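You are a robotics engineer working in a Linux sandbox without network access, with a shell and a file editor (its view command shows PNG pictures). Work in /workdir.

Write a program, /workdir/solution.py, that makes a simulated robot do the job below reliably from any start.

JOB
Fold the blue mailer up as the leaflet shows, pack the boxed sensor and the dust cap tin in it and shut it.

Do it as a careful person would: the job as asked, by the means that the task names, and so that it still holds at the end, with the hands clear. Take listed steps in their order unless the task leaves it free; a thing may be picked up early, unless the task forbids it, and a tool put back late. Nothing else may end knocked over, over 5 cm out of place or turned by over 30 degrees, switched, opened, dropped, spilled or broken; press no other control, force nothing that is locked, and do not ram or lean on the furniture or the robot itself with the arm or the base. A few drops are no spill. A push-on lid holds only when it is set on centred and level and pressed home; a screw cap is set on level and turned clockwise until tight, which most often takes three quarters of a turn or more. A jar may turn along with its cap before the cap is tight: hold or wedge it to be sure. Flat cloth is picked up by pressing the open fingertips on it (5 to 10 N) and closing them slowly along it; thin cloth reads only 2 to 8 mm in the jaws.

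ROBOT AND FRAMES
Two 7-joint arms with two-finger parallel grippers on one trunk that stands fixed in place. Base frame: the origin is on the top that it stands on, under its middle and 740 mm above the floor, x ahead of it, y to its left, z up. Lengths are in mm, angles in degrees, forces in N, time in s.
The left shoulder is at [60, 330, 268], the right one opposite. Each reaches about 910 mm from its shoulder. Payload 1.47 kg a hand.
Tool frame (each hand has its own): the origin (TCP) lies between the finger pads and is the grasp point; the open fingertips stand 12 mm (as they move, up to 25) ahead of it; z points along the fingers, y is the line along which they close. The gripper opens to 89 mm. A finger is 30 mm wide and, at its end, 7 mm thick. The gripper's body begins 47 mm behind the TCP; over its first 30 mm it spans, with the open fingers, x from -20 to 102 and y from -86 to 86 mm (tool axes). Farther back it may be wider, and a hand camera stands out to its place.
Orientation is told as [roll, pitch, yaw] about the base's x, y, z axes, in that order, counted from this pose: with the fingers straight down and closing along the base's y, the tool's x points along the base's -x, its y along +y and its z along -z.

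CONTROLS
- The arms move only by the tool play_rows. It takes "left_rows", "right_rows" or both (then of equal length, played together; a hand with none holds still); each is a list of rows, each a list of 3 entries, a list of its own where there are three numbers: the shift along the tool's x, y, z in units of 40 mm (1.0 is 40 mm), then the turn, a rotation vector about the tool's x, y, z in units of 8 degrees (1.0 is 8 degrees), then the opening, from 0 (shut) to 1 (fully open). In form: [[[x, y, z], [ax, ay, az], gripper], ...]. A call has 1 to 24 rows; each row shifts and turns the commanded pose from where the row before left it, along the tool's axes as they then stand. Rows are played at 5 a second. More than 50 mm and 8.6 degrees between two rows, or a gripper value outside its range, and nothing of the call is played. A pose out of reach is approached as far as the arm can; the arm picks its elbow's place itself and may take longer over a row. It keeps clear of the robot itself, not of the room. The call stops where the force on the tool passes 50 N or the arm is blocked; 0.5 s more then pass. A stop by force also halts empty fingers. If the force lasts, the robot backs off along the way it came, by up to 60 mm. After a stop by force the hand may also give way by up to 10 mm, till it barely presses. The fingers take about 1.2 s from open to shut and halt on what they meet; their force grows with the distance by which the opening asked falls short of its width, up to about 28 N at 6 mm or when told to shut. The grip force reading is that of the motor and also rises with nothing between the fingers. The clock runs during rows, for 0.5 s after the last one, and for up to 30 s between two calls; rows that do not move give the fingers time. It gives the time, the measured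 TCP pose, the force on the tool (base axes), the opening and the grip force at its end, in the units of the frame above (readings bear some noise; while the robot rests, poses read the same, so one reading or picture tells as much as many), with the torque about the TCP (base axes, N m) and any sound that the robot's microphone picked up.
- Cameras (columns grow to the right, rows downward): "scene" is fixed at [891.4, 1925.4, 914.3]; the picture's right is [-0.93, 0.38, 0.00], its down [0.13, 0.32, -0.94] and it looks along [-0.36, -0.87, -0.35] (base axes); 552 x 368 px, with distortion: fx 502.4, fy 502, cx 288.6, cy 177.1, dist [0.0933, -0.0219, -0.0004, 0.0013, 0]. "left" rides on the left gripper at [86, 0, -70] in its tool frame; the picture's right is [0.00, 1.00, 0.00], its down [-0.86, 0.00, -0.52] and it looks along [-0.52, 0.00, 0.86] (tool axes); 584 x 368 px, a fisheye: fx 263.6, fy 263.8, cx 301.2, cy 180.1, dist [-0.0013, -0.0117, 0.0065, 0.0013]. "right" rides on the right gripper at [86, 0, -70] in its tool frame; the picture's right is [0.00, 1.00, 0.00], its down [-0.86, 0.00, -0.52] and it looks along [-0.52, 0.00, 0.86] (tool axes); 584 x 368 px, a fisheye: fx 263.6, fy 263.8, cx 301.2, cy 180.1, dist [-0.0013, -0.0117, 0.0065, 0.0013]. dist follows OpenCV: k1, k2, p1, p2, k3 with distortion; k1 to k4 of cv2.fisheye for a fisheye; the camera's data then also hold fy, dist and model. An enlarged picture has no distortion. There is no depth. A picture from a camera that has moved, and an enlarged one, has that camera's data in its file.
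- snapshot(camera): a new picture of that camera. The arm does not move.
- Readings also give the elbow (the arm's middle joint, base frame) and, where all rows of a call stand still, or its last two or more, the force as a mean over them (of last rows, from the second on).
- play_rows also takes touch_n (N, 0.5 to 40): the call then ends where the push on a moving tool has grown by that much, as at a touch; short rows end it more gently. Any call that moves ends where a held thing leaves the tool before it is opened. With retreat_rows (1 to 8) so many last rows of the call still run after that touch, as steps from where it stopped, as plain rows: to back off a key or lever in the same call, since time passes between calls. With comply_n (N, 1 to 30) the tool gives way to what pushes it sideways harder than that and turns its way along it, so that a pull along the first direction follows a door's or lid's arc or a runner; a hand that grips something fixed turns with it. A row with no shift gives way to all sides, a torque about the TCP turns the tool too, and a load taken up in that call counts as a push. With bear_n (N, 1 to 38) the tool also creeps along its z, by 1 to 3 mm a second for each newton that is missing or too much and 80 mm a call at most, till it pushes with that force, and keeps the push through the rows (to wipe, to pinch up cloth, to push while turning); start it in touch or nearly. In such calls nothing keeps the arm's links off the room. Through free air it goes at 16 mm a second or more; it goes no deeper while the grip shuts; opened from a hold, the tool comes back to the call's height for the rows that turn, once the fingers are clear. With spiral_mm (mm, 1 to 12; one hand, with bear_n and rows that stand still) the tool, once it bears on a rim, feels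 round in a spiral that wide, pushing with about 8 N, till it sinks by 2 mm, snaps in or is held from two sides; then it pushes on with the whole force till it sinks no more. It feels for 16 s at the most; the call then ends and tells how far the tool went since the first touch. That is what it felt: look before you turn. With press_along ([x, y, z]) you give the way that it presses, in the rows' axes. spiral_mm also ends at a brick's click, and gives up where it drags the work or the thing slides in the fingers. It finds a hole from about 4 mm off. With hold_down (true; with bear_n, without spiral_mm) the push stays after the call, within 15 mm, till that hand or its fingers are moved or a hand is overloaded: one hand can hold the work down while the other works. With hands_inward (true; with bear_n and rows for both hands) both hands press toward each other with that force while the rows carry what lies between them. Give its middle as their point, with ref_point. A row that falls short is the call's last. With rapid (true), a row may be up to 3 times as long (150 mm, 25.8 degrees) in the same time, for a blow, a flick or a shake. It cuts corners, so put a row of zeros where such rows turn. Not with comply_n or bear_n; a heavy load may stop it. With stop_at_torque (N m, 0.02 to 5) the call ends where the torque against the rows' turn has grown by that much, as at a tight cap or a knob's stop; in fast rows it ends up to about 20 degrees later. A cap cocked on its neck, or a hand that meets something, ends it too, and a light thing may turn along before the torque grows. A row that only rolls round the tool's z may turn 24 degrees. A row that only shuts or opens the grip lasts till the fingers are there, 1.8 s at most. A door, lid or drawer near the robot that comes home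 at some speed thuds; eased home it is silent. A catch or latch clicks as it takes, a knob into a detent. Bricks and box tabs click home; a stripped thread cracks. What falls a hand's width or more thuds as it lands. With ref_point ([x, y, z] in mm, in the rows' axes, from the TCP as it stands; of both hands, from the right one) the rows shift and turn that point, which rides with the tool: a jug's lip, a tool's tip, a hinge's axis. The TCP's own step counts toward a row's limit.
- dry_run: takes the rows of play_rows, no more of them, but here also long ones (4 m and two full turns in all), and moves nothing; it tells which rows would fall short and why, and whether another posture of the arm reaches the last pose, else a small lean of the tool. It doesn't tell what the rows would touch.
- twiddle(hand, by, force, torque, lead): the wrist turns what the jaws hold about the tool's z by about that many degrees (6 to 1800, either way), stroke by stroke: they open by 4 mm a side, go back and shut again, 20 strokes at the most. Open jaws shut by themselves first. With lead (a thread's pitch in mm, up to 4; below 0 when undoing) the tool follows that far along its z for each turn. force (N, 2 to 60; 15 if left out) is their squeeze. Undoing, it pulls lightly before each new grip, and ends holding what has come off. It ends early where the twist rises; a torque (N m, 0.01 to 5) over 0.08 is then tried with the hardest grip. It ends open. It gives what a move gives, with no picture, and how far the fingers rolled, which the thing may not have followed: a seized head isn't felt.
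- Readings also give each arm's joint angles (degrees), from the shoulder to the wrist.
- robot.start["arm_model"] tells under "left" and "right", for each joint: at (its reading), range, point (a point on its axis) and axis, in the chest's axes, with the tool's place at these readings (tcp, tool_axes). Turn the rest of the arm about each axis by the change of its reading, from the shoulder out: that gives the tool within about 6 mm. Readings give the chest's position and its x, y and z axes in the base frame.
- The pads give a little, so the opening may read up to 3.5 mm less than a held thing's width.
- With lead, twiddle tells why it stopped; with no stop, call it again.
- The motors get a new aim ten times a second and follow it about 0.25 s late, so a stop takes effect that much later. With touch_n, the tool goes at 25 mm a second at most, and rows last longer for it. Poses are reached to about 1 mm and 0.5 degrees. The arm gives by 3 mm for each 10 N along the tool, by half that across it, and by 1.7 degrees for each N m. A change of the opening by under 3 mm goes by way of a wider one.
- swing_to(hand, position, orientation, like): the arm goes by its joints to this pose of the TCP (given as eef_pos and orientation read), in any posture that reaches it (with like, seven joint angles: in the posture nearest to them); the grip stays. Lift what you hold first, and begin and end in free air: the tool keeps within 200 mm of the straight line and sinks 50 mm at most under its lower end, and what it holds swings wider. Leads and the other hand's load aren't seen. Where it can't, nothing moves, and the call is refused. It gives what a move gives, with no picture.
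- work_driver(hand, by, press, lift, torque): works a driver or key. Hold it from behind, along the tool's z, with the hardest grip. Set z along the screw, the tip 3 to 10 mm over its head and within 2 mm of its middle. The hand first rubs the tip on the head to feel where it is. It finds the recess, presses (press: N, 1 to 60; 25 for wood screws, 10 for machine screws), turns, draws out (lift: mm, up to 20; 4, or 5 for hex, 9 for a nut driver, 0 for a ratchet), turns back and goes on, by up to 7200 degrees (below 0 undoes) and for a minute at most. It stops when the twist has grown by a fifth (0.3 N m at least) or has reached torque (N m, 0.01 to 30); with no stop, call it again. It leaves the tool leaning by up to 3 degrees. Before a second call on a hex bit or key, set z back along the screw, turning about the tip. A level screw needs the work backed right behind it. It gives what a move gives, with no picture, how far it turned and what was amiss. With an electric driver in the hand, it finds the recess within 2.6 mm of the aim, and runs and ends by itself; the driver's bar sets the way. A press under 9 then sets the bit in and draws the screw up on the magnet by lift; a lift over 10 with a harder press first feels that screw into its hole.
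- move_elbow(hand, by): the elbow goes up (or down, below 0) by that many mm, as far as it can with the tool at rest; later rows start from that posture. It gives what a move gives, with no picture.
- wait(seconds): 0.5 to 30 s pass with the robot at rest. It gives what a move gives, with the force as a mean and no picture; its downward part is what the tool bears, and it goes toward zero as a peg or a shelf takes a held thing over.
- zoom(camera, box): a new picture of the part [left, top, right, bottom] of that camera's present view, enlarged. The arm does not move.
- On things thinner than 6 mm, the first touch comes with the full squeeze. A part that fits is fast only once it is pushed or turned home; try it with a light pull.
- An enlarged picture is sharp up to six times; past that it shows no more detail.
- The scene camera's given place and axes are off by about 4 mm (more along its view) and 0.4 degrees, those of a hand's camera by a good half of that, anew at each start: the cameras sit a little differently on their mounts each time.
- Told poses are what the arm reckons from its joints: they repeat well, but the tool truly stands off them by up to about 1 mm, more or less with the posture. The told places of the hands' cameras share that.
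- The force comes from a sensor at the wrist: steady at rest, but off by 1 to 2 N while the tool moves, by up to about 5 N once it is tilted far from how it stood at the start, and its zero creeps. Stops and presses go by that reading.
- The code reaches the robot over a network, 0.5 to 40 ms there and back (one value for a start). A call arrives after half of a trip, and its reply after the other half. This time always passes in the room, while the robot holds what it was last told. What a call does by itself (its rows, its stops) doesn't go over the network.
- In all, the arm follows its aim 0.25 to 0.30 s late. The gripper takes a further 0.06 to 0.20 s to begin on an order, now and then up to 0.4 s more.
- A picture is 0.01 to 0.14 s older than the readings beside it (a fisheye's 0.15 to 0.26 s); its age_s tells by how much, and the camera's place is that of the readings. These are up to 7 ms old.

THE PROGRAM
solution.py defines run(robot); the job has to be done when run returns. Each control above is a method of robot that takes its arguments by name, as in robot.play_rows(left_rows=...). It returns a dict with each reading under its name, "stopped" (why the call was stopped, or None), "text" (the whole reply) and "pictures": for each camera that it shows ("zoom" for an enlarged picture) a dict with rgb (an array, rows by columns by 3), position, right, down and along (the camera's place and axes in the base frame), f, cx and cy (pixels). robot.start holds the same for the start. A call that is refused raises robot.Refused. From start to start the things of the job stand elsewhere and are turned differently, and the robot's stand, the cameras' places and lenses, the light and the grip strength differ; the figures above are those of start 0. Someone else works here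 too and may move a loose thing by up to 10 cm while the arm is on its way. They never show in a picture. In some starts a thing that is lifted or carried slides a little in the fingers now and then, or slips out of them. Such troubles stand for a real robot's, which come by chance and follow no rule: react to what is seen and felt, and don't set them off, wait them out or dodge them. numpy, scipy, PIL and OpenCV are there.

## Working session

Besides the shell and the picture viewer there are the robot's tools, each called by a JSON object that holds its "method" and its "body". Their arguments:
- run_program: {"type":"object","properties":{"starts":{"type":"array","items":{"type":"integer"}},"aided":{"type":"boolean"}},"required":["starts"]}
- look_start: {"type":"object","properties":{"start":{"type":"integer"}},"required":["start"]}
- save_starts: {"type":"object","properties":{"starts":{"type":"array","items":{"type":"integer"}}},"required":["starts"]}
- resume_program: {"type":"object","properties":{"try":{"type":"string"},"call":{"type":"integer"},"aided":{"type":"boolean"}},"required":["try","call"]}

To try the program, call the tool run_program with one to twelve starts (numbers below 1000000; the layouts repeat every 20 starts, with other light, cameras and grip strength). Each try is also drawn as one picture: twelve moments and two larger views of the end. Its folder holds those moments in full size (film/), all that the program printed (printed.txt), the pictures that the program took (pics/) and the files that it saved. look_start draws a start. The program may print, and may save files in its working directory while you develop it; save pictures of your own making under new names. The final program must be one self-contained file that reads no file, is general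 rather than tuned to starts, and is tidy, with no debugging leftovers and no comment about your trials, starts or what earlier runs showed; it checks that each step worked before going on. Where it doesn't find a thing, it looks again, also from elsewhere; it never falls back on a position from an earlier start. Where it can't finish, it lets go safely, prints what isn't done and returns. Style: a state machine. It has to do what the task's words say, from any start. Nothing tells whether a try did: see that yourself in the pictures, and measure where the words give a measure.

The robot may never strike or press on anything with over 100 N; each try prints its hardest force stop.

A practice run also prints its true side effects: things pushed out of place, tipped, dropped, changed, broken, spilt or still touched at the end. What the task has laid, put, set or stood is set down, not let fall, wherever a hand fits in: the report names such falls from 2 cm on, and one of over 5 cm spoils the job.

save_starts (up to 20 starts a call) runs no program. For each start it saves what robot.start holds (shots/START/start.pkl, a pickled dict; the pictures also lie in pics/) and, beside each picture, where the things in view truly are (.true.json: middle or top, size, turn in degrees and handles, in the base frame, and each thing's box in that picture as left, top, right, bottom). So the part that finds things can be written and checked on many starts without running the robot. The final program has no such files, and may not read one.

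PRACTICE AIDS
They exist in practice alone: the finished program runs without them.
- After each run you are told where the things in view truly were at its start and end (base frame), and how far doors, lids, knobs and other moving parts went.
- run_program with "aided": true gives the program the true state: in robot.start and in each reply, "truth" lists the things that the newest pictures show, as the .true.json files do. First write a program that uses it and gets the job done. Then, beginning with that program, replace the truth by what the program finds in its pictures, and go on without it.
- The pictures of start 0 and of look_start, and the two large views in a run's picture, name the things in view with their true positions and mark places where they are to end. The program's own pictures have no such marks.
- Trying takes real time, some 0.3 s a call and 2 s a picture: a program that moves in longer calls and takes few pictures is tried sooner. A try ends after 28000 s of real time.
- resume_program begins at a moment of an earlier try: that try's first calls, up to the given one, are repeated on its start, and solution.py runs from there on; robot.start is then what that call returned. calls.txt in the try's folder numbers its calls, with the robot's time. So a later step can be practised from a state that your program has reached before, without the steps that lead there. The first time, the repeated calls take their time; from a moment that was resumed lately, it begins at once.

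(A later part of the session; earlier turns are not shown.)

```bash
cd /workdir; cat src/e_job.py | sed -n 1,420p
```

```text
# ---------------------------------------------------------------- the job

# Where the mailer is worked on, which hand holds its front wall there, and how.
Station = namedtuple("Station", "place holder grip")
WALL_STATION = Station(vec(275, 110, 185), "left", Grip(-40, -1))
SIDE_STATIONS = {-1: Station(vec(260, 30, 110), "left", Grip(55, 1)),
                 1: Station(vec(260, -30, 70), "right", Grip(-55, -1))}
LID_STATIONS = {1: Station(vec(270, -80, 60), "right", Grip(0, -1)),
                -1: Station(vec(270, 80, 120), "left", Grip(0, 1))}
LIFT_PLACE = vec(260, 80, 100)
PARKING = {SENSOR.name: vec(295, -280), TIN.name: vec(290, -370)}
SENSOR_SPOT, TIN_SPOT = vec(-37, 0), vec(29, 1)
GOOD_SCORE, FAIR_SCORE = 15, 2
HOLD_FORCE, DRAG_FORCE = 27, 10
SIDE_CREASES = ("outer", "top", "inner")

Hold = namedtuple("Hold", "hand grip place")
# Where an item is carried: the tool's axes there, the way, how high it is lifted and where it lands.
Goal = namedtuple("Goal", "rot way lift floor")


def partner(item):
    return TIN if item is SENSOR else SENSOR


def suffix(side):
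    return "+" if side > 0 else "-"


class Workbench:
    """Both hands, what they know of the things, and the skills that several steps share."""

    def __init__(self, robot):
        self.session = Session(robot)
        self.left, self.right = self.hands = Hand(self.session, "left"), Hand(self.session, "right")
        self.left.other, self.right.other = self.right, self.left
        self.mailer = self.table = self.bare = self.hold = None
        self.items = {}
        self.views = []
        self.front_rest = 50
        self.retry = 0

    # ---- moving

    @property
    def clear_height(self):
        return 350 if self.mailer is None else max(130, self.mailer.outline()[:, 2].max() + 80)

    def is_holding(self, hand):
        return self.hold is not None and self.hold.hand is hand

    def stand_back(self, hand, path=()):
        """Takes the hand out to its side, clear of the path, where its camera overlooks the table."""
        for x, y in ((290, 480), (160, 630)):
            rest = Pose(vec(x, y * hand.sign, 340), upright((cos(20), sin(20) * hand.sign, 0)), FULL_GAP)
            if all(np.hypot(*(pose.tip - pose.rot[:, 2] * back - rest.tip)[:2]) > 260
                   for pose in path for back in (0, WRIST)):
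                break
        if np.linalg.norm(hand.pose.tip - rest.tip) > 10:
            hand.travel([rest], self.clear_height)

    def go(self, hand, path):
        """Brings the hand to the start of the path; the other one makes room unless it holds."""
        if not self.is_holding(hand.other):
            self.stand_back(hand.other, path)
        hand.travel(path, self.clear_height)

    def approach(self, hand, path):
        """Like go, but a hand that is already near goes straight."""
        if np.linalg.norm(hand.pose.tip - path[0].tip) < 130:
            hand.move(path[:1])
        else:
            self.go(hand, path)

    def withdraw(self):
        """Opens the hands a little and draws them back and up, wherever they are."""
        if self.hold:
            self.hold = None
            self.mailer.expect("front", self.front_rest, 15)
        for hand in self.hands:
            hand.take_readings()
            if hand.pose.tip[2] > self.clear_height - 10:
                continue
            away = unit((hand.pose.tip - hand.rot[:, 2] * 100 - to_base(self.mailer.place, (0, 30, 0))) * (1, 1, 0))
            try:
                hand.grip(min(FULL_GAP, hand.measured.gap + 16) if hand.measured.gap > 1.5 else 0)
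                out = backed_off(hand.pose, 45)
                hand.move([out, shifted(out, away * 50 + UP * 40)])
            except Trouble:
                continue

    # ---- looking

    def snap(self, hands=None):
        self.session.wait(0.5)
        self.views = [View(hand, self.session.call("snapshot", camera=hand.side)["pictures"][hand.side])
                      for hand in hands or self.hands]
        return self.views

    def look(self, moved=8, tolerance=2.0):
        """Fits the mailer to both cameras' present views. False if they don't pin it down."""
        views = self.snap()
        for spread in (moved, 30, 70):
            fit = fit_mailer(views, self.mailer.shape, np.r_[spread, spread, spread / 3, self.mailer.slack])
            if fit.agreement > 0.55:
                self.mailer.shape = fit.shape
                return fit.doubt[:2].max() < tolerance
        return False

    def decide(self, guesses, moved=8):
        """Takes, of several guesses at some creases' angles, the one that explains the views best."""
        views, fits = self.snap(), []
        for guess in guesses:
            self.mailer.expect_all(guess)
            fit = fit_mailer(views, self.mailer.shape, np.r_[moved, moved, moved / 3, self.mailer.slack])
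            fits.append((fit.overlap, fit.shape, self.mailer.slack.copy()))
        _, self.mailer.shape, self.mailer.slack = max(fits, key=first)

    def viewpoints(self, hand, azimuths, distance):
        """Poses within reach from which the hand's camera sees the mailer, one for each azimuth."""
        middle = to_base(self.mailer.place, (0, 25, 0))
        for azimuth in azimuths:
            for aside in (0, 100, 200):
                pose = viewing(middle + vec(0, aside * hand.sign, 0), azimuth, distance)
                if hands_gap([pose], [hand.other.pose]) > 60 and hand.plan([pose], hand.other.posture).score > 12:
                    yield pose
                    break

    def free_hand(self):
        if self.hold:
            return self.hold.hand.other
        return min(self.hands, key=lambda hand: np.hypot(*(hand.pose.tip - self.mailer.place)[:2]))

    def inspect(self, moved=8, hand=None):
        """Looks at the mailer from close above its front, or else from other sides."""
        hand, front = hand or self.free_hand(), self.mailer.place[2] - 90
        if not self.is_holding(hand.other):
            self.stand_back(hand.other)
        for pose in self.viewpoints(hand, front + vec(0, 45, -45, 90, -90), self.clear_height + 100):
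            self.go(hand, [pose])
            if self.look(moved):
                return
        raise Trouble("the mailer is not seen as it should be")

    def locate(self, moved=8):
        if not self.look(moved, tolerance=0.6):
            self.inspect(moved)

    def expect_unmoved(self):
        before = self.mailer.place
        self.look(4)
        if np.linalg.norm(self.mailer.place - before) > 25:
            raise Trouble("the mailer has been moved")

    def overlooks(self):
        """Views of the whole table, each pair from another place."""
        for x, y in ((330, 260), (260, 170), (300, 420)):
            free = [hand for hand in self.hands if not self.is_holding(hand)]
            for hand in sorted(free, key=lambda hand: -hand.sign * hand.pose.tip[1], reverse=True):
                hand.travel([Pose(vec(x, y * hand.sign, 360), upright((1, 0, 0)), FULL_GAP)], 350)
            yield TableMap(self.snap())

    def spot_item(self, item, table):
        place, score = table.seek_item(item)
        if score > 0.45:
            self.items[item.name] = place
        return score > 0.45

    def seek_item(self, item):
        if not (self.spot_item(item, TableMap(self.views))
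                or any(self.spot_item(item, table) for table in self.overlooks())):
            raise Trouble(f"the {item.name} is nowhere to be seen")

    def refine_item(self, item, view):
        """Measures the item in a close view. False if it is not about where it was thought."""
        guess = self.items[item.name]
        on_card = np.linalg.norm(self.mailer.outline()[:, :2] - guess[:2], axis=1).min() < 15 or self.is_inside(item)
        place, share = fit_item(view, item, guess, CARD if on_card else 0)
        if share > 0.5:
            self.items[item.name] = place
        return share > 0.5

    def in_mailer(self, item):
        """The item's place in the mailer's frame."""
        place = self.items[item.name]
        return np.r_[to_local(self.mailer.place, (*place[:2], 0))[:2], place[2] - self.mailer.place[2]]

    def is_inside(self, item):
        return (abs(self.in_mailer(item)[:2]) < vec(65, 40)).all()

    def drag(self, goal):
        """One stroke of the open fingertips on the flat blank; it follows them most of the way."""
        start = self.mailer.place
        shift = unit(goal[:2] - start[:2]) * min(130, 1.3 * np.linalg.norm(goal[:2] - start[:2]))
        end = start + np.r_[shift, np.clip(wrap(goal[2] - start[2]), -20, 20)]
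        best = (FAIR_SCORE, None, None)
        spots = ((0, 0), (0, -70), (110, 0), (-110, 0), (0, 130))
        for spot, lean, hand, azimuth in product(spots, (0, 15), self.hands, range(0, 360, 90)):
            press = Pose(vec(*spot, CARD + lean / 4), nodding((cos(azimuth), sin(azimuth), 0), lean), 60)
            path = placed(start, [at_height(press, 50), shifted(press, UP * 4)]) + placed(end, [press])
            best = max(best, (hand.plan(path).score, hand, path), key=first)
            if best[0] > GOOD_SCORE:
                break
        _, hand, path = best
        if hand is None:
            raise Trouble("the blank is out of reach")
        self.go(hand, path)
        self.expect_unmoved()
        hand.move(path[1:2], rest=2)
        idle = hand.read("force")[2]
        for pose in subdivided(path[1:], 6, 2):
            hand.bear(DRAG_FORCE - (hand.read("force")[2] - idle))
            hand.move([at_height(pose, hand.pose.tip[2])], rest=2)
        hand.move([at_height(hand.pose, 20), at_height(hand.pose, 200)])
        self.mailer.shape[:3] = start + 0.75 * (end - start)
        self.locate(30)

    # ---- holding the mailer by its front wall

    def pinch(self, hand, grip, places):
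        """Pinches the front wall in a posture that can carry the mailer through the places."""
        for _ in range(3):
            path = self.mailer.path(pinch_path(grip, self.mailer["front"]))
            self.go(hand, [shifted(path[0], UP * 30)] + path + carry_path(places, grip))
            before = self.mailer.place
            self.look(4)
            if np.linalg.norm(self.mailer.place - before) < 12:
                break
        path = self.mailer.path(pinch_path(grip, self.mailer["front"]))
        hand.move(path[:2])
        hand.move(path[2:3], rest=3)
        self.hold = Hold(hand, grip, self.mailer.place)
        if not 1.2 < hand.measured.gap < 6:
            raise Trouble("the front wall is not between the fingers")
        hand.move(path[3:])
        self.mailer.expect("front", 90, 2)

    def carry(self, places):
        """Slides the pinched mailer through the places. False if it did not keep up with the hand."""
        hand, grip, _ = self.hold
        hand.move(carry_path(places, grip), step=25, turn=5)
        self.hold = Hold(hand, grip, places[-1])
        self.move_hold([pinching(grip)])
        self.mailer.shape[:3] = places[-1]
        held = hand.measured.gap > 1.2
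        if not held:
            self.mailer.expect("front", 75, 20)
        self.locate(3 if held else 70)
        return held and (abs(self.mailer.place - places[-1]) < vec(6, 6, 3)).all()

    def move_hold(self, path, **options):
        self.hold.hand.move(placed(self.hold.place, path), **options)

    def let_go(self):
        if self.hold:
            hand, ahead = self.hold.hand, rot_z(self.hold.place[2]) @ FRONT
            hand.grip(24, rest=1)
            hand.move([shifted(hand.pose, UP * 38), shifted(hand.pose, UP * 48 + ahead * 50)])
            self.hold = None
            self.mailer.expect("front", self.front_rest, 4 + (90 - self.front_rest) / 3)

    def legs(self, station):
        """Carries toward the station, the better ones first: hand, grip, places, and whether it ends there."""
        start, holder = self.mailer.place, getattr(self, station.holder)
        short = wrap(station.place[2] - start[2])
        ways = [way_between(start, station.place, turn) for turn in (short, short - np.copysign(360, short))]
        for share, way in product((1, 0.75, 0.5, 0.25), ways):
            if share == 1:
                yield holder, station.grip, way, True
            if np.linalg.norm(way[-1] - start) > 20:
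                for hand, x, camera in product((holder, holder.other), (-45, 45), (-1, 1)):
                    yield hand, Grip(x, camera), way[:max(1, int(len(way) * share))], False

    def next_leg(self, station):
        best = (FAIR_SCORE, None)
        for hand, grip, places, last in self.legs(station):
            path = self.mailer.path(pinch_path(grip, self.mailer["front"])) + carry_path(places, grip)
            best = max(best, (hand.plan(path).score, (hand, grip, places, last)), key=first)
            if best[0] > 3 * FAIR_SCORE:
                break
        if best[1] is None:
            raise Trouble("neither hand can carry the mailer from where it is")
        return best[1]

    def bring_to(self, station):
        """Ends with the mailer held at the station. Gives the hand that is free to work."""
        holder = getattr(self, station.holder)
        if self.hold and self.hold[:2] == (holder, station.grip):
            return holder.other
        for _ in range(5):
            self.let_go()
            self.locate()
            hand, grip, places, last = self.next_leg(station)
            self.pinch(hand, grip, places)
            if self.carry(places) and last:
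                return holder.other
        raise Trouble("the mailer does not get to its place")

    # ---- moving the items

    def pick_path(self, item, rot):
        place, low = self.items[item.name], 5.5 + 16 * np.hypot(*rot[:2, 2])
        return [Pose(vec(place[0], place[1], z), rot, gap) for z, gap in
                ((110, 78), (32, 78), (low, 78), (low, item.width - 12))]

    def finger_room(self, item, pose):
        other = partner(item)
        rim = to_base(self.items[other.name], [(x, y, 0) for x, y in other.outline])
        pads = [at_height(pose, 0).tip + pose.rot[:, 1] * s * 46 + pose.rot[:, 0] * t * 12 for s in (1, -1) for t in (1, -1)]
        return min(distance_to_segment(np.array(pads), a, b).min() for a, b in zip(rim, np.roll(rim, 1, 0)))

    def transfer_path(self, item, turn, goal):
        """Picks the item, turns it by `turn` on the goal's way and sets it down."""
        pick = self.pick_path(item, rot_z(-turn) @ goal.rot)
        low, shut = pick[-1].tip[2], pick[-1].gap
        over = [Pose(vec(x, y, low + goal.lift), goal.rot, shut) for x, y in goal.way]
        down = at_height(over[-1], low + goal.floor - 0.3)
        return pick + [at_height(pick[-1], low + goal.lift)] + over + [down, opened(down, item.width + 6)]

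    def plan_transfer(self, item, goals):
        """The hand, turn and goal that suit best. The fingers close across the item's width."""
        options = []
        for hand, goal in product((self.right, self.left), goals):
            along = heading(goal.rot) - self.items[item.name][2]
            for turn in sorted(wrap(along + np.arange(0, 360, 45 if item is TIN else 180)), key=abs):
                path = self.transfer_path(item, turn, goal)
                score = min(hand.plan(path).score, 3 * (self.finger_room(item, path[2]) - 3))
                options.append((score, hand, turn, goal))
                if score > GOOD_SCORE:
                    return options[-1]
        return max(options, key=first)

    def pick(self, item, goals):
        """Lifts the item. Gives the hand that has it, and its path from there to one of the goals."""
        for _ in range(4):
            score, hand, turn, goal = self.plan_transfer(item, goals)
            if score < 0:
                raise Trouble(f"the {item.name} is out of reach")
            self.go(hand, self.transfer_path(item, turn, goal))
            before = self.items[item.name]
            if not self.refine_item(item, self.snap([hand])[0]):
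                self.seek_item(item)
                continue
            change = self.items[item.name] - before
            if np.linalg.norm(change) > 25:
                continue
            path = self.transfer_path(item, turn - change[2], goal)
            hand.move(path[:2])
            if hand.move(path[2:3], step=5, touch_n=12) and hand.measured.tip[2] > path[2].tip[2] + 7:
                hand.move(path[:1])
                continue
            hand.move(path[3:4], rest=2)
            hand.move(path[4:5], step=25)
            if self.has_item(hand, item):
                return hand, path[4:]
            hand.move(path[:1])
        raise Trouble(f"the {item.name} could not be picked up")

    def carried(self, item, start, end):
        """The item's place after the hand has carried it from one pose to another."""
        return np.r_[end.tip[:2], self.items[item.name][2] + heading(end.rot) - heading(start.rot)]

    def has_item(self, hand, item):
        return abs(hand.measured.gap - item.width) < 6

    def set_down(self, hand, item, above, down, free):
        """False if the item was lost on the way."""
        if not self.has_item(hand, item):
            return False
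        hand.move([above, shifted(down, UP * 12)], step=25)
        hand.move([down], step=5, touch_n=8)
        held = self.has_item(hand, item)
        hand.move([at_height(free, hand.pose.tip[2])], rest=2)
        hand.move([at_height(free, 110)])
        return held


class Job(Workbench):
    """The steps of the job. Each one checks its own result and raises Trouble if it is not right."""

    def survey(self):
        for table in self.overlooks():
            place, score = table.seek_blank()
            if score > 0.4:
                break
        else:
            raise Trouble("the blank is nowhere to be seen")
        self.table, self.mailer, views = table, Mailer(place), list(table.views)
        for hand in (self.right, self.left):
            self.stand_back(hand.other)
            for azimuths in ((-70, -40, -100), (70, 40, 100)):
                for pose in islice(self.viewpoints(hand, azimuths, 380), 1):
                    self.go(hand, [pose])
                    views += self.snap([hand])
        fit = fit_mailer(views, self.mailer.shape, np.r_[10, 10, 5, self.mailer.slack], self.hands)
        if fit.agreement < 0.8:
            raise Trouble("the views of the blank disagree")
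        self.mailer.shape = fit.shape
        self.views = views
        self.bare = table.bare()
        for item in (SENSOR, TIN):
            self.seek_item(item)
            self.bare |= np.linalg.norm(table.cells - self.items[item.name][:2], axis=-1) < item.width + 5

    def parking_spot(self, item):
        """The bare place on the table, beside the work and within reach, that suits the item best."""
        cells, foot = self.table.cells, self.right.arm.foot[:2]
        inland = cv2.distanceTransform(self.bare.astype(np.uint8), cv2.DIST_L2, 3) * TableMap.CELL > 32
        aside = (cells[..., 1] < -278) & (np.linalg.norm(cells - foot, axis=-1) > 190)
        apart = np.linalg.norm(cells - self.items[partner(item).name][:2], axis=-1) > 78
        spots = cells[inland & aside & apart]
        if not len(spots):
            raise Trouble(f"there is no room to set the {item.name} aside")
        return spots[np.argmin(np.linalg.norm(spots - PARKING[item.name], axis=1))]

    def clear_table(self):
        """Sets the sensor and the tin aside, so that the blank has room."""
        def from_partners_spot(item):
            return np.linalg.norm(self.items[item.name][:2] - PARKING[partner(item).name])
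```

```bash
cd /workdir; sed -n 420,860p src/e_job.py
```

```text
        for item in sorted((SENSOR, TIN), key=from_partners_spot):
            spot = self.parking_spot(item)
            if np.linalg.norm(self.items[item.name][:2] - spot) < 15:
                continue
            way = [np.maximum(self.items[item.name][:2], (240, -np.inf)), spot]
            goals = [Goal(nodding(out, lean, camera), way, 32, 0)
                     for lean in (8, 22) for out in ((1, 0, 0), (0, 1, 0)) for camera in (1, -1)]
            hand, path = self.pick(item, goals)
            hand.move(path[:-2], step=30)
            if self.set_down(hand, item, *path[-3:]):
                self.items[item.name] = self.carried(item, path[0], path[-1])
            if not self.refine_item(item, self.snap([hand])[0]):
                self.seek_item(item)
            if np.linalg.norm(self.items[item.name][:2] - spot) > 15:
                raise Trouble(f"the {item.name} did not get to its place")

    def plan_front_lift(self):
        """Which hand lifts the front wall and where, and how the other one holds the floor down."""
        best, edge = (-99,), to_base(self.mailer.place, FRONT * 150)
        hands = sorted(self.hands, key=lambda hand: np.linalg.norm(hand.arm.foot - edge))
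        for lifter, x, camera in product(hands, (30, -30), (-1, 1)):
            path = self.mailer.path([at_front_edge(x, camera, 67, 60), at_front_edge(x, camera, 67, 0),
                                     at_front_edge(x, camera, 50, 36)] + front_scoop(x, camera)[0])
            plan = lifter.plan(path)
            if plan.score < FAIR_SCORE:
                continue
            home = to_local(self.mailer.place, lifter.other.arm.foot)
            leans = sorted((vec(cos(a), sin(a), 0) for a in (25, 60, 90, 120, 155)), key=lambda out: -out @ home)
            for out, holder_camera in product(leans[:3], (-1, 1)):
                press = pressing(x, 27, out, 40, holder_camera)
                hold = self.mailer.path([backed_off(press, 110), press])
                score = min(plan.score, hands_gap(path, hold) + 20, lifter.other.plan(hold, plan.postures[::4]).score)
                best = max(best, (score, lifter, x, camera, press), key=first)
                if score > GOOD_SCORE:
                    return best
        return best

    def raise_front(self):
        """One hand holds the floor down; the other lifts the front wall by its edge and creases it."""
        self.locate()
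        if self.mailer["front"] >= 32:
            return
        if self.retry:
            self.drag(LIFT_PLACE)
        for drags in range(10):
            score, *choice = self.plan_front_lift()
            if score > max(4, GOOD_SCORE - 3 * drags) and np.hypot(*(self.mailer.place - LIFT_PLACE)[:2]) < 190:
                break
            self.drag(LIFT_PLACE)
        else:
            raise Trouble("the front wall stays out of reach")
        lifter, x, camera, press = choice
        holder, (scoop, back) = lifter.other, front_scoop(x, camera)
        self.go(holder, self.mailer.path([backed_off(press, 110), press]))
        self.expect_unmoved()
        holder.move(self.mailer.path([backed_off(press, 110), shifted(press, UP * 4)]))
        holder.press_down(HOLD_FORCE, hold_down=True)
        lifter.travel(self.mailer.path([at_front_edge(x, camera, 110, 90), at_front_edge(x, camera, 67, 0)] + scoop),
                      self.clear_height)
        self.look(4)
        for force in (16, 20, 24):
            if self.mailer["front"] > 7:
                break
            self.lift_front_edge(lifter, x, camera, force)
            lifter.move(self.mailer.path([shifted(scoop[0], UP * 40)]))
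            self.mailer.expect("front", 10, 10)
            self.look(4)
        if self.mailer["front"] <= 7:
            raise Trouble("the front wall's edge does not come up")
        lifter.move(self.mailer.path(scoop[:2]), rest=1)
        lifter.move(self.mailer.path(scoop[2:]), step=12, rest=2)
        lifter.move(self.mailer.path(back))
        holder.move([shifted(holder.pose, UP * 15), shifted(backed_off(holder.pose, 120), UP * 50)])
        self.mailer.expect("front", 48, 15)
        self.locate()
        if self.mailer["front"] < 32:
            raise Trouble("the front wall did not take its crease")

    def lift_front_edge(self, hand, x, camera, force):
        """Presses a pad against the cut edge and lifts the wall by friction."""
        ahead = rot_z(self.mailer.place[2]) @ FRONT
        above, beside, edge = self.mailer.path([at_front_edge(x, camera, reach, z)
                                                for reach, z in ((67, 8), (67, 0), (WALL, 0))])
        hand.move([above], rest=2)
        idle = hand.read("force")
        for sink in (0.5, 1.5, 2.5, 3.5):
            hand.move([shifted(beside, -UP * sink)], step=5, rest=2)
            if (hand.read("force") - idle)[2] > 1.5:
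                break
        depth, felt = 0, 0
        for _ in range(8):
            depth += min(3, 0.4 * (force - felt))
            hand.move([shifted(edge, -ahead * depth - UP * sink)], step=5, rest=2)
            felt = (hand.read("force") - idle) @ ahead
            if abs(felt - force) < 0.15 * force + 0.7 or depth > 22:
                break
        give = (hand.measured.tip - hand.pose.tip) @ ahead
        hand.move(self.mailer.path([at_front_edge(x, camera, WALL * cos(a) - depth + give * (1 - cos(a)),
                                                  (WALL - 0.4 * give) * sin(a) + min(2, a / 4) - 0.3)
                                    for a in range(5, 36, 5)]), step=8, rest=2)
        hand.move([shifted(hand.pose, ahead * 30)], step=10)

    def set_front(self):
        """Bends the front wall far past upright and keeps it there, so that it stays up."""
        self.bring_to(WALL_STATION)
        grip = self.hold.grip
        self.move_hold([pinching(grip, a) for a in range(97, 147, 7)])
        self.session.wait(11)
        self.move_hold([pinching(grip, a) for a in range(139, 89, -7)])
        self.front_rest = 85
        self.mailer.expect_all({"front ear+": (-7, 5), "front ear-": (-7, 5)})
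        if self.hold.hand.measured.gap < 1.2:
            raise Trouble("the front wall slipped out of the fingers")

    def measure_back(self, angles):
        """Finds the back wall's angle, which lies near one of those given."""
        self.decide([{"back": (angle, 10), "lid": (2, 5), "back ear+": (-5, 6), "back ear-": (-5, 6)}
                     for angle in angles], moved=6)
        return self.mailer["back"]

    def raise_back(self):
        """A finger levers the back wall up by the lid, and then creases it from behind."""
        if self.retry:
            for hand in self.hands:
                self.stand_back(hand)
            self.measure_back((3, 30, 60, 85))
        lever = self.bring_to(WALL_STATION)
        holder, angle = lever.other, self.mailer["back"]
        behind, push, back = map(self.mailer.path, back_wall_push())
        rise = self.mailer.path([under_lid(a) for a in range(40, 131, 10)])
        if angle < 52:
            self.start_back(lever, holder, rise[:6] + behind)
        else:
            self.let_go()
            self.go(lever, behind)
        flap = self.mailer.path([leaning((198, 0, CARD + 5), (1, 0, 0), 8, -1, 0)])[0]
        holder.travel([at_height(flap, 60), flap], 110 if angle < 52 else self.clear_height)
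        holder.move([flap], rest=2)
        holder.bear(HOLD_FORCE)
        if angle < 52:
            if self.measure_back((3, 35)) < 20:
                raise Trouble("the back wall did not come up")
            lever.move(rise, step=15, rest=10)
            lever.move(rise[:0:-1])
            if self.measure_back((35, 68)) < 52:
                raise Trouble("the lid slid off the finger")
        if lever.move(behind, touch_n=10):
            raise Trouble("the finger does not get behind the back wall")
        lever.move(push, step=15)
        lever.press_down(18, rows=10)
        self.session.wait(25 if self.retry else 12)
        lever.move(back, step=30)
        lever.move([behind[1], shifted(behind[0], rot_z(self.mailer.place[2]) @ vec(-120, 60, 80))])
        holder.move([shifted(holder.pose, UP * 20), at_height(holder.pose, 130)])
        self.measure_back((30, 60, 86))
        self.locate()
        if self.mailer["back"] < 76:
            raise Trouble("the back wall does not stay up")

    def start_back(self, lever, holder, later):
        """The holder tips the blank so that a finger gets under the lid, which is lifted part of the way."""
        grip, angle = self.hold.grip, max(0, self.mailer["back"] - 18)
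        entry = self.mailer.path([under_lid(angle, 100), under_lid(angle)])
        lift = self.mailer.path([under_lid(a) for a in range(10, 71, 10) if a > angle])
        self.go(lever, entry + lift[:3] + later)
        tipping = [heeled(grip, 80, 17 * t, 11 * t, vec(60, 271, 0)) for t in (0, 0.3, 0.6, 1)[:1 if angle else 4]]
        self.move_hold(tipping, rest=2)
        if holder.measured.gap < 1.2:
            raise Trouble("the front wall slipped out of the fingers")
        lever.move(entry[1:], rest=1)
        self.move_hold(tipping[::-1])
        holder.grip(24, rest=0)
        self.hold = None
        self.mailer.expect("front", 84, 6)
        floor = Pose(vec(0, 10, 8), upright((-1, 0, 0)), 0)
        holder.move(self.mailer.path([Pose(vec(grip.x, -66, 72), floor.rot, 24), shifted(floor, (-10, -25, 64)), floor]),
                    rest=2)
        holder.bear(HOLD_FORCE)
        lever.move(lift, step=9, rest=2)
        lever.move(self.mailer.path([under_lid(a) for a in (55, 40, 28)]))
        self.mailer.expect("back", 35, 10)
        holder.move([shifted(holder.pose, UP * 20)])

    def fold_ears(self, side):
        hand, sign = self.bring_to(SIDE_STATIONS[side]), suffix(side)
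        paths = {"back ear" + sign: ear_path(side, 1), "front ear" + sign: ear_path(side, -1)}
        todo = [ear for ear in paths if self.mailer[ear] < 70]
        whole = [pose for ear in todo for part in paths[ear] for pose in part]
        self.go(hand, self.mailer.path(whole + sum(side_wall_paths(side), [])))
        for ear in todo:
            fold, back = map(self.mailer.path, paths[ear])
            hand.move(fold[:2])
            hand.move(fold[2:], step=15)
            self.session.wait(4)
            hand.move(back, step=25)
            self.mailer.expect(ear, 90, 15)
        self.locate(3)
        if min(self.mailer[ear] for ear in paths) < 60:
            raise Trouble("an ear still stands out")

    def nudge_back(self, hand, way, push):
        """Sets the back wall upright; while it leans, its ear stands too high for the side wall."""
        hand.move(self.mailer.path(way))
        hand.move(self.mailer.path(push), step=12, rest=5)
        hand.move(self.mailer.path(way[::-1]), step=25)
        self.mailer.expect("back", 86, 4)

    def raise_side(self, hand, side, other_flat):
        """The holder tips the blank so that a finger gets under the side flap, which is then raised."""
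        entry, rise, roll, tuck = map(self.mailer.path, side_wall_paths(side))
        self.approach(hand, entry + rise + roll + tuck)
        if other_flat:
            self.nudge_back(hand, *back_wall_nudge(side))
        hand.move(entry[:2])
        grip, (roll_by, pivot) = self.hold.grip, (7, 216) if other_flat else (6, 90)
        self.move_hold([heeled(grip, 90, -side * roll_by, 0, vec(-side * pivot, 0, 0))])
        hand.move(entry[2:])
        self.move_hold([pinching(grip)])
        hand.move(rise, step=20)
        hand.move(roll, step=10, rest=3)
        return tuck

    def regain_side(self, hand, side, other_flat):
        """Takes up a side wall that has sprung back."""
        way, push = back_wall_nudge(side)
        regain, tuck = regain_path(side, np.clip(self.mailer["outer" + suffix(side)], 38, 55))
        self.go(hand, self.mailer.path((way[2:] + push if other_flat else []) + regain + tuck))
        if other_flat:
            self.nudge_back(hand, way[2:], push)
        hand.move(self.mailer.path(regain[:1]), rest=2)
        hand.move(self.mailer.path(regain[1:]), step=12)
        return self.mailer.path(tuck)

    def lock_side(self, side):
        """Raises a side wall, rolls its inner half over the ears and presses its tabs into the floor."""
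        hand, sign = self.bring_to(SIDE_STATIONS[side]), suffix(side)
        flat, sprung, locked = ({crease + sign: (angle, slack) for crease, angle in zip(SIDE_CREASES, angles)}
                                for angles, slack in (((3, 0, 0), 3), ((50, 45, 58), 12), ((90, 91, 88), 3)))
        take_up = self.raise_side if self.mailer["outer" + sign] < 25 else self.regain_side
        tuck = take_up(hand, side, self.mailer["outer" + suffix(-side)] < 45)
        self.mailer.expect_all(sprung)
        if hand.move(tuck, step=5, touch_n=14):
            raise Trouble("the side wall's inner half does not go down")
        clicked = self.seat_tabs(hand, side)
        self.mailer.expect_all(locked)
        if not clicked:
            self.decide([flat, sprung, locked])
        if self.mailer["outer" + sign] < 82:
            raise Trouble("the side wall's tabs do not hold")
        self.mailer.expect_all({"front ear" + sign: (90, 0), "back ear" + sign: (90, 0)})
        self.front_rest = 89

    def seat_tabs(self, hand, side):
        """Squeezes the two halves of the wall together and presses on its top. True if both tabs click."""
        clicks = self.session.clicks
        for lean in (8, 12, 16):
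            for pose in self.mailer.path(squeeze_path(side, lean)):
                hand.move([pose], step=3, turn=1.5, rest=2)
            if hand.measured.gap < 13:
                hand.press_down(15, rows=8)
                break
        hand.grip(36, rest=1)
        hand.move([at_height(hand.pose, 80)])
        top = self.mailer.path([astride(side, 79, 80, 0)])[0]
        hand.move([top], rest=2)
        for force in (18, 28):
            hand.move([at_height(top, 68)])
            hand.press_down(force, rows=8)
            hand.move([at_height(top, 90)])
            hand.take_readings()
            if self.session.clicks - clicks >= 2:
                break
        hand.move([at_height(top, 130)])
        return self.session.clicks - clicks >= 2

    def pack(self, item, spot, rot):
        """Sets the item down on the mailer's floor. Gives the hand that did it."""
        self.let_go()
        self.locate()
        way = to_base(self.mailer.place, [(np.sign(self.in_mailer(item)[0]) * 170, -35, 0), (*spot, 0)])
        hand, path = self.pick(item, [Goal(rot_z(self.mailer.place[2]) @ rot, way[:, :2], 76, CARD)])
        hand.move(path[:2], step=30)
        before = self.mailer.place
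        self.look(4)
        above, down, free = self.mailer.path([Pose(to_local(before, p.tip), rot_z(-before[2]) @ p.rot, p.gap)
                                              for p in path[-3:]])
        if self.set_down(hand, item, above, down, free):
            self.items[item.name] = self.carried(item, path[0], down)
        return hand

    def look_inside(self, hand, item):
        """Measures the item from above the open mailer; raises Trouble if it is not in there."""
        x = self.in_mailer(item)[0] if self.is_inside(item) else 0
        self.approach(hand, self.mailer.path([Pose(vec(x, 0, 150), nodding(FRONT, 8), 78)]))
        self.look(4)
        view = self.views[self.hands.index(hand)]
        if not self.refine_item(item, view):
            self.seek_item(item)
            self.refine_item(item, view)
        if not self.is_inside(item):
            raise Trouble(f"the {item.name} is not in the mailer")

    def pack_sensor(self):
        """The sensor is set down where the fingers fit beside it, and then pushed toward the -x wall."""
        rot = nodding(FRONT, 8)
        hand = self.free_hand() if self.is_inside(SENSOR) else self.pack(SENSOR, (-17, 0), rot)
        for _ in range(3):
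            self.look_inside(hand, SENSOR)
            x = self.in_mailer(SENSOR)[0]
            if x < SENSOR_SPOT[0] + 4:
                return
            start, end = x + 43, SENSOR_SPOT[0] + 39
            path = self.mailer.path([Pose(vec(x, 0, z), rot, 0) for x, z in
                                     ((start, 100), (start, 11), (end, 11), (end + 8, 11), (end + 8, 100))])
            hand.move(path[:1], rest=2)
            hand.move(path[1:2])
            hand.move(path[2:3], step=8)
            hand.move(path[3:])
            self.items[SENSOR.name] = np.r_[to_base(self.mailer.place, (*SENSOR_SPOT, 0))[:2], self.items[SENSOR.name][2]]
        raise Trouble("the boxed sensor does not slide to its place")

    def pack_tin(self):
        if not self.is_inside(TIN):
            self.look_inside(self.pack(TIN, TIN_SPOT, nodding((1, -1, 0), 8)), TIN)

    def fold_wing(self, side):
        wing = "wing" + suffix(side)
        if self.mailer[wing] >= 85:
            return
        hand = self.bring_to(LID_STATIONS[side])
        fold, back = map(self.mailer.path, wing_path(side))
        self.approach(hand, fold + back)
        hand.move(fold[:2])
        hand.move(fold[2:-1], step=12)
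        hand.move(fold[-1:], rest=3)
        self.session.wait(5)
        hand.move(back, step=20)
        self.mailer.expect_all({wing: (93, 10), "back": (90, 3)})

    def fold_tuck(self):
        if self.mailer["tuck"] >= 35:
            return
        hand = self.bring_to(LID_STATIONS[-1])
        fold, back = map(self.mailer.path, tuck_path(-1))
        self.go(hand, fold + back + self.mailer.path(sum(wing_path(-1), [])))
        hand.move(fold[:2])
        hand.move(fold[2:3], rest=2)
        if hand.measured.gap < 1.2:
            raise Trouble("the tuck flap is not between the fingers")
        hand.move(fold[3:], rest=4)
        hand.move(back)
        self.mailer.expect_all({"tuck": (55, 10), "lid": (0, 5)})

    def check_flaps(self):
        """Gives the state that folds a flap again if that one would not go into the box."""
        hand = self.hold.hand if self.hold else self.left
        self.stand_back(hand.other)
        self.let_go()
        self.inspect(hand=hand)
        for crease, least, state in (("wing+", 85, "fold the right wing"), ("tuck", 35, "fold the tuck flap"),
                                     ("wing-", 85, "fold the left wing")):
            if self.mailer[crease] < least:
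                return state
        return None

    def measure_lid(self):
        """Looks from both sides, and takes the position of the lid that explains the views best."""
        for hand in self.hands:
            self.stand_back(hand)
        self.decide([{"lid": (lid, 10), "tuck": (tuck, 10 if lid < 60 else 0)}
                     for lid, tuck in ((90, 90), (72, 100), (45, 65), (20, 65), (0, 55))], moved=20)
        self.inspect()

    def shut(self):
        hand, lid = self.left, self.mailer["lid"]
        catch, swing, home = shut_paths(max(0, lid) if lid < 60 else 0)
        path = catch + swing if lid < 60 else [shifted(home[1], UP * 30)]
        above = at_height(path[0], self.clear_height)
        self.go(hand, self.mailer.path([above] + path + home))
        self.locate(4)
        hand.move(self.mailer.path([above] + path[:2]))
        if lid >= 60 or not hand.move(self.mailer.path(path[2:] + home[:2]), step=10, touch_n=14):
            hand.move(self.mailer.path(home[2:]), step=10, touch_n=20)
            self.session.wait(15)
        hand.move([shifted(hand.pose, UP * 10)], step=3)
        hand.move([shifted(hand.pose, UP * 120)])
        self.measure_lid()
        if self.mailer["lid"] < 86:
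            raise Trouble("the lid does not stay shut")
        for hand in self.hands:
            self.stand_back(hand)


# Each state: the step that does it, that step's arguments, and the state that follows unless the
# step names another. A state whose step is in trouble is entered again.
STATES = {
    "find the things": (Job.survey, (), "make room"),
    "make room": (Job.clear_table, (), "raise the front wall"),
    "raise the front wall": (Job.raise_front, (), "set the front wall"),
    "set the front wall": (Job.set_front, (), "raise the back wall"),
    "raise the back wall": (Job.raise_back, (), "fold the left ears"),
    "fold the left ears": (Job.fold_ears, (-1,), "lock the left wall"),
    "lock the left wall": (Job.lock_side, (-1,), "fold the right ears"),
    "fold the right ears": (Job.fold_ears, (1,), "lock the right wall"),
    "lock the right wall": (Job.lock_side, (1,), "pack the sensor"),
    "pack the sensor": (Job.pack_sensor, (), "pack the tin"),
    "pack the tin": (Job.pack_tin, (), "fold the right wing"),
    "fold the right wing": (Job.fold_wing, (1,), "fold the tuck flap"),
    "fold the tuck flap": (Job.fold_tuck, (), "fold the left wing"),
    "fold the left wing": (Job.fold_wing, (-1,), "check the flaps"),
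    "check the flaps": (Job.check_flaps, (), "shut the lid"),
    "shut the lid": (Job.shut, (), None),
}
TRIES = 3


def work(job, state):
    entries = Counter()
    while state:
        entries[state] += 1
        if entries[state] > TRIES:
            job.withdraw()
            print("Not done: " + ", ".join(list(STATES)[list(STATES).index(state):]) + ".")
            return
        step, arguments, following = STATES[state]
        job.retry = entries[state] - 1
        try:
            state = step(job, *arguments) or following
        except (Trouble, job.session.robot.Refused) as trouble:
            print(f"Could not {state}: {trouble}.")
            job.withdraw()
    print("The mailer is folded, packed and shut.")


def run(robot):
    work(Job(robot), "find the things")
```

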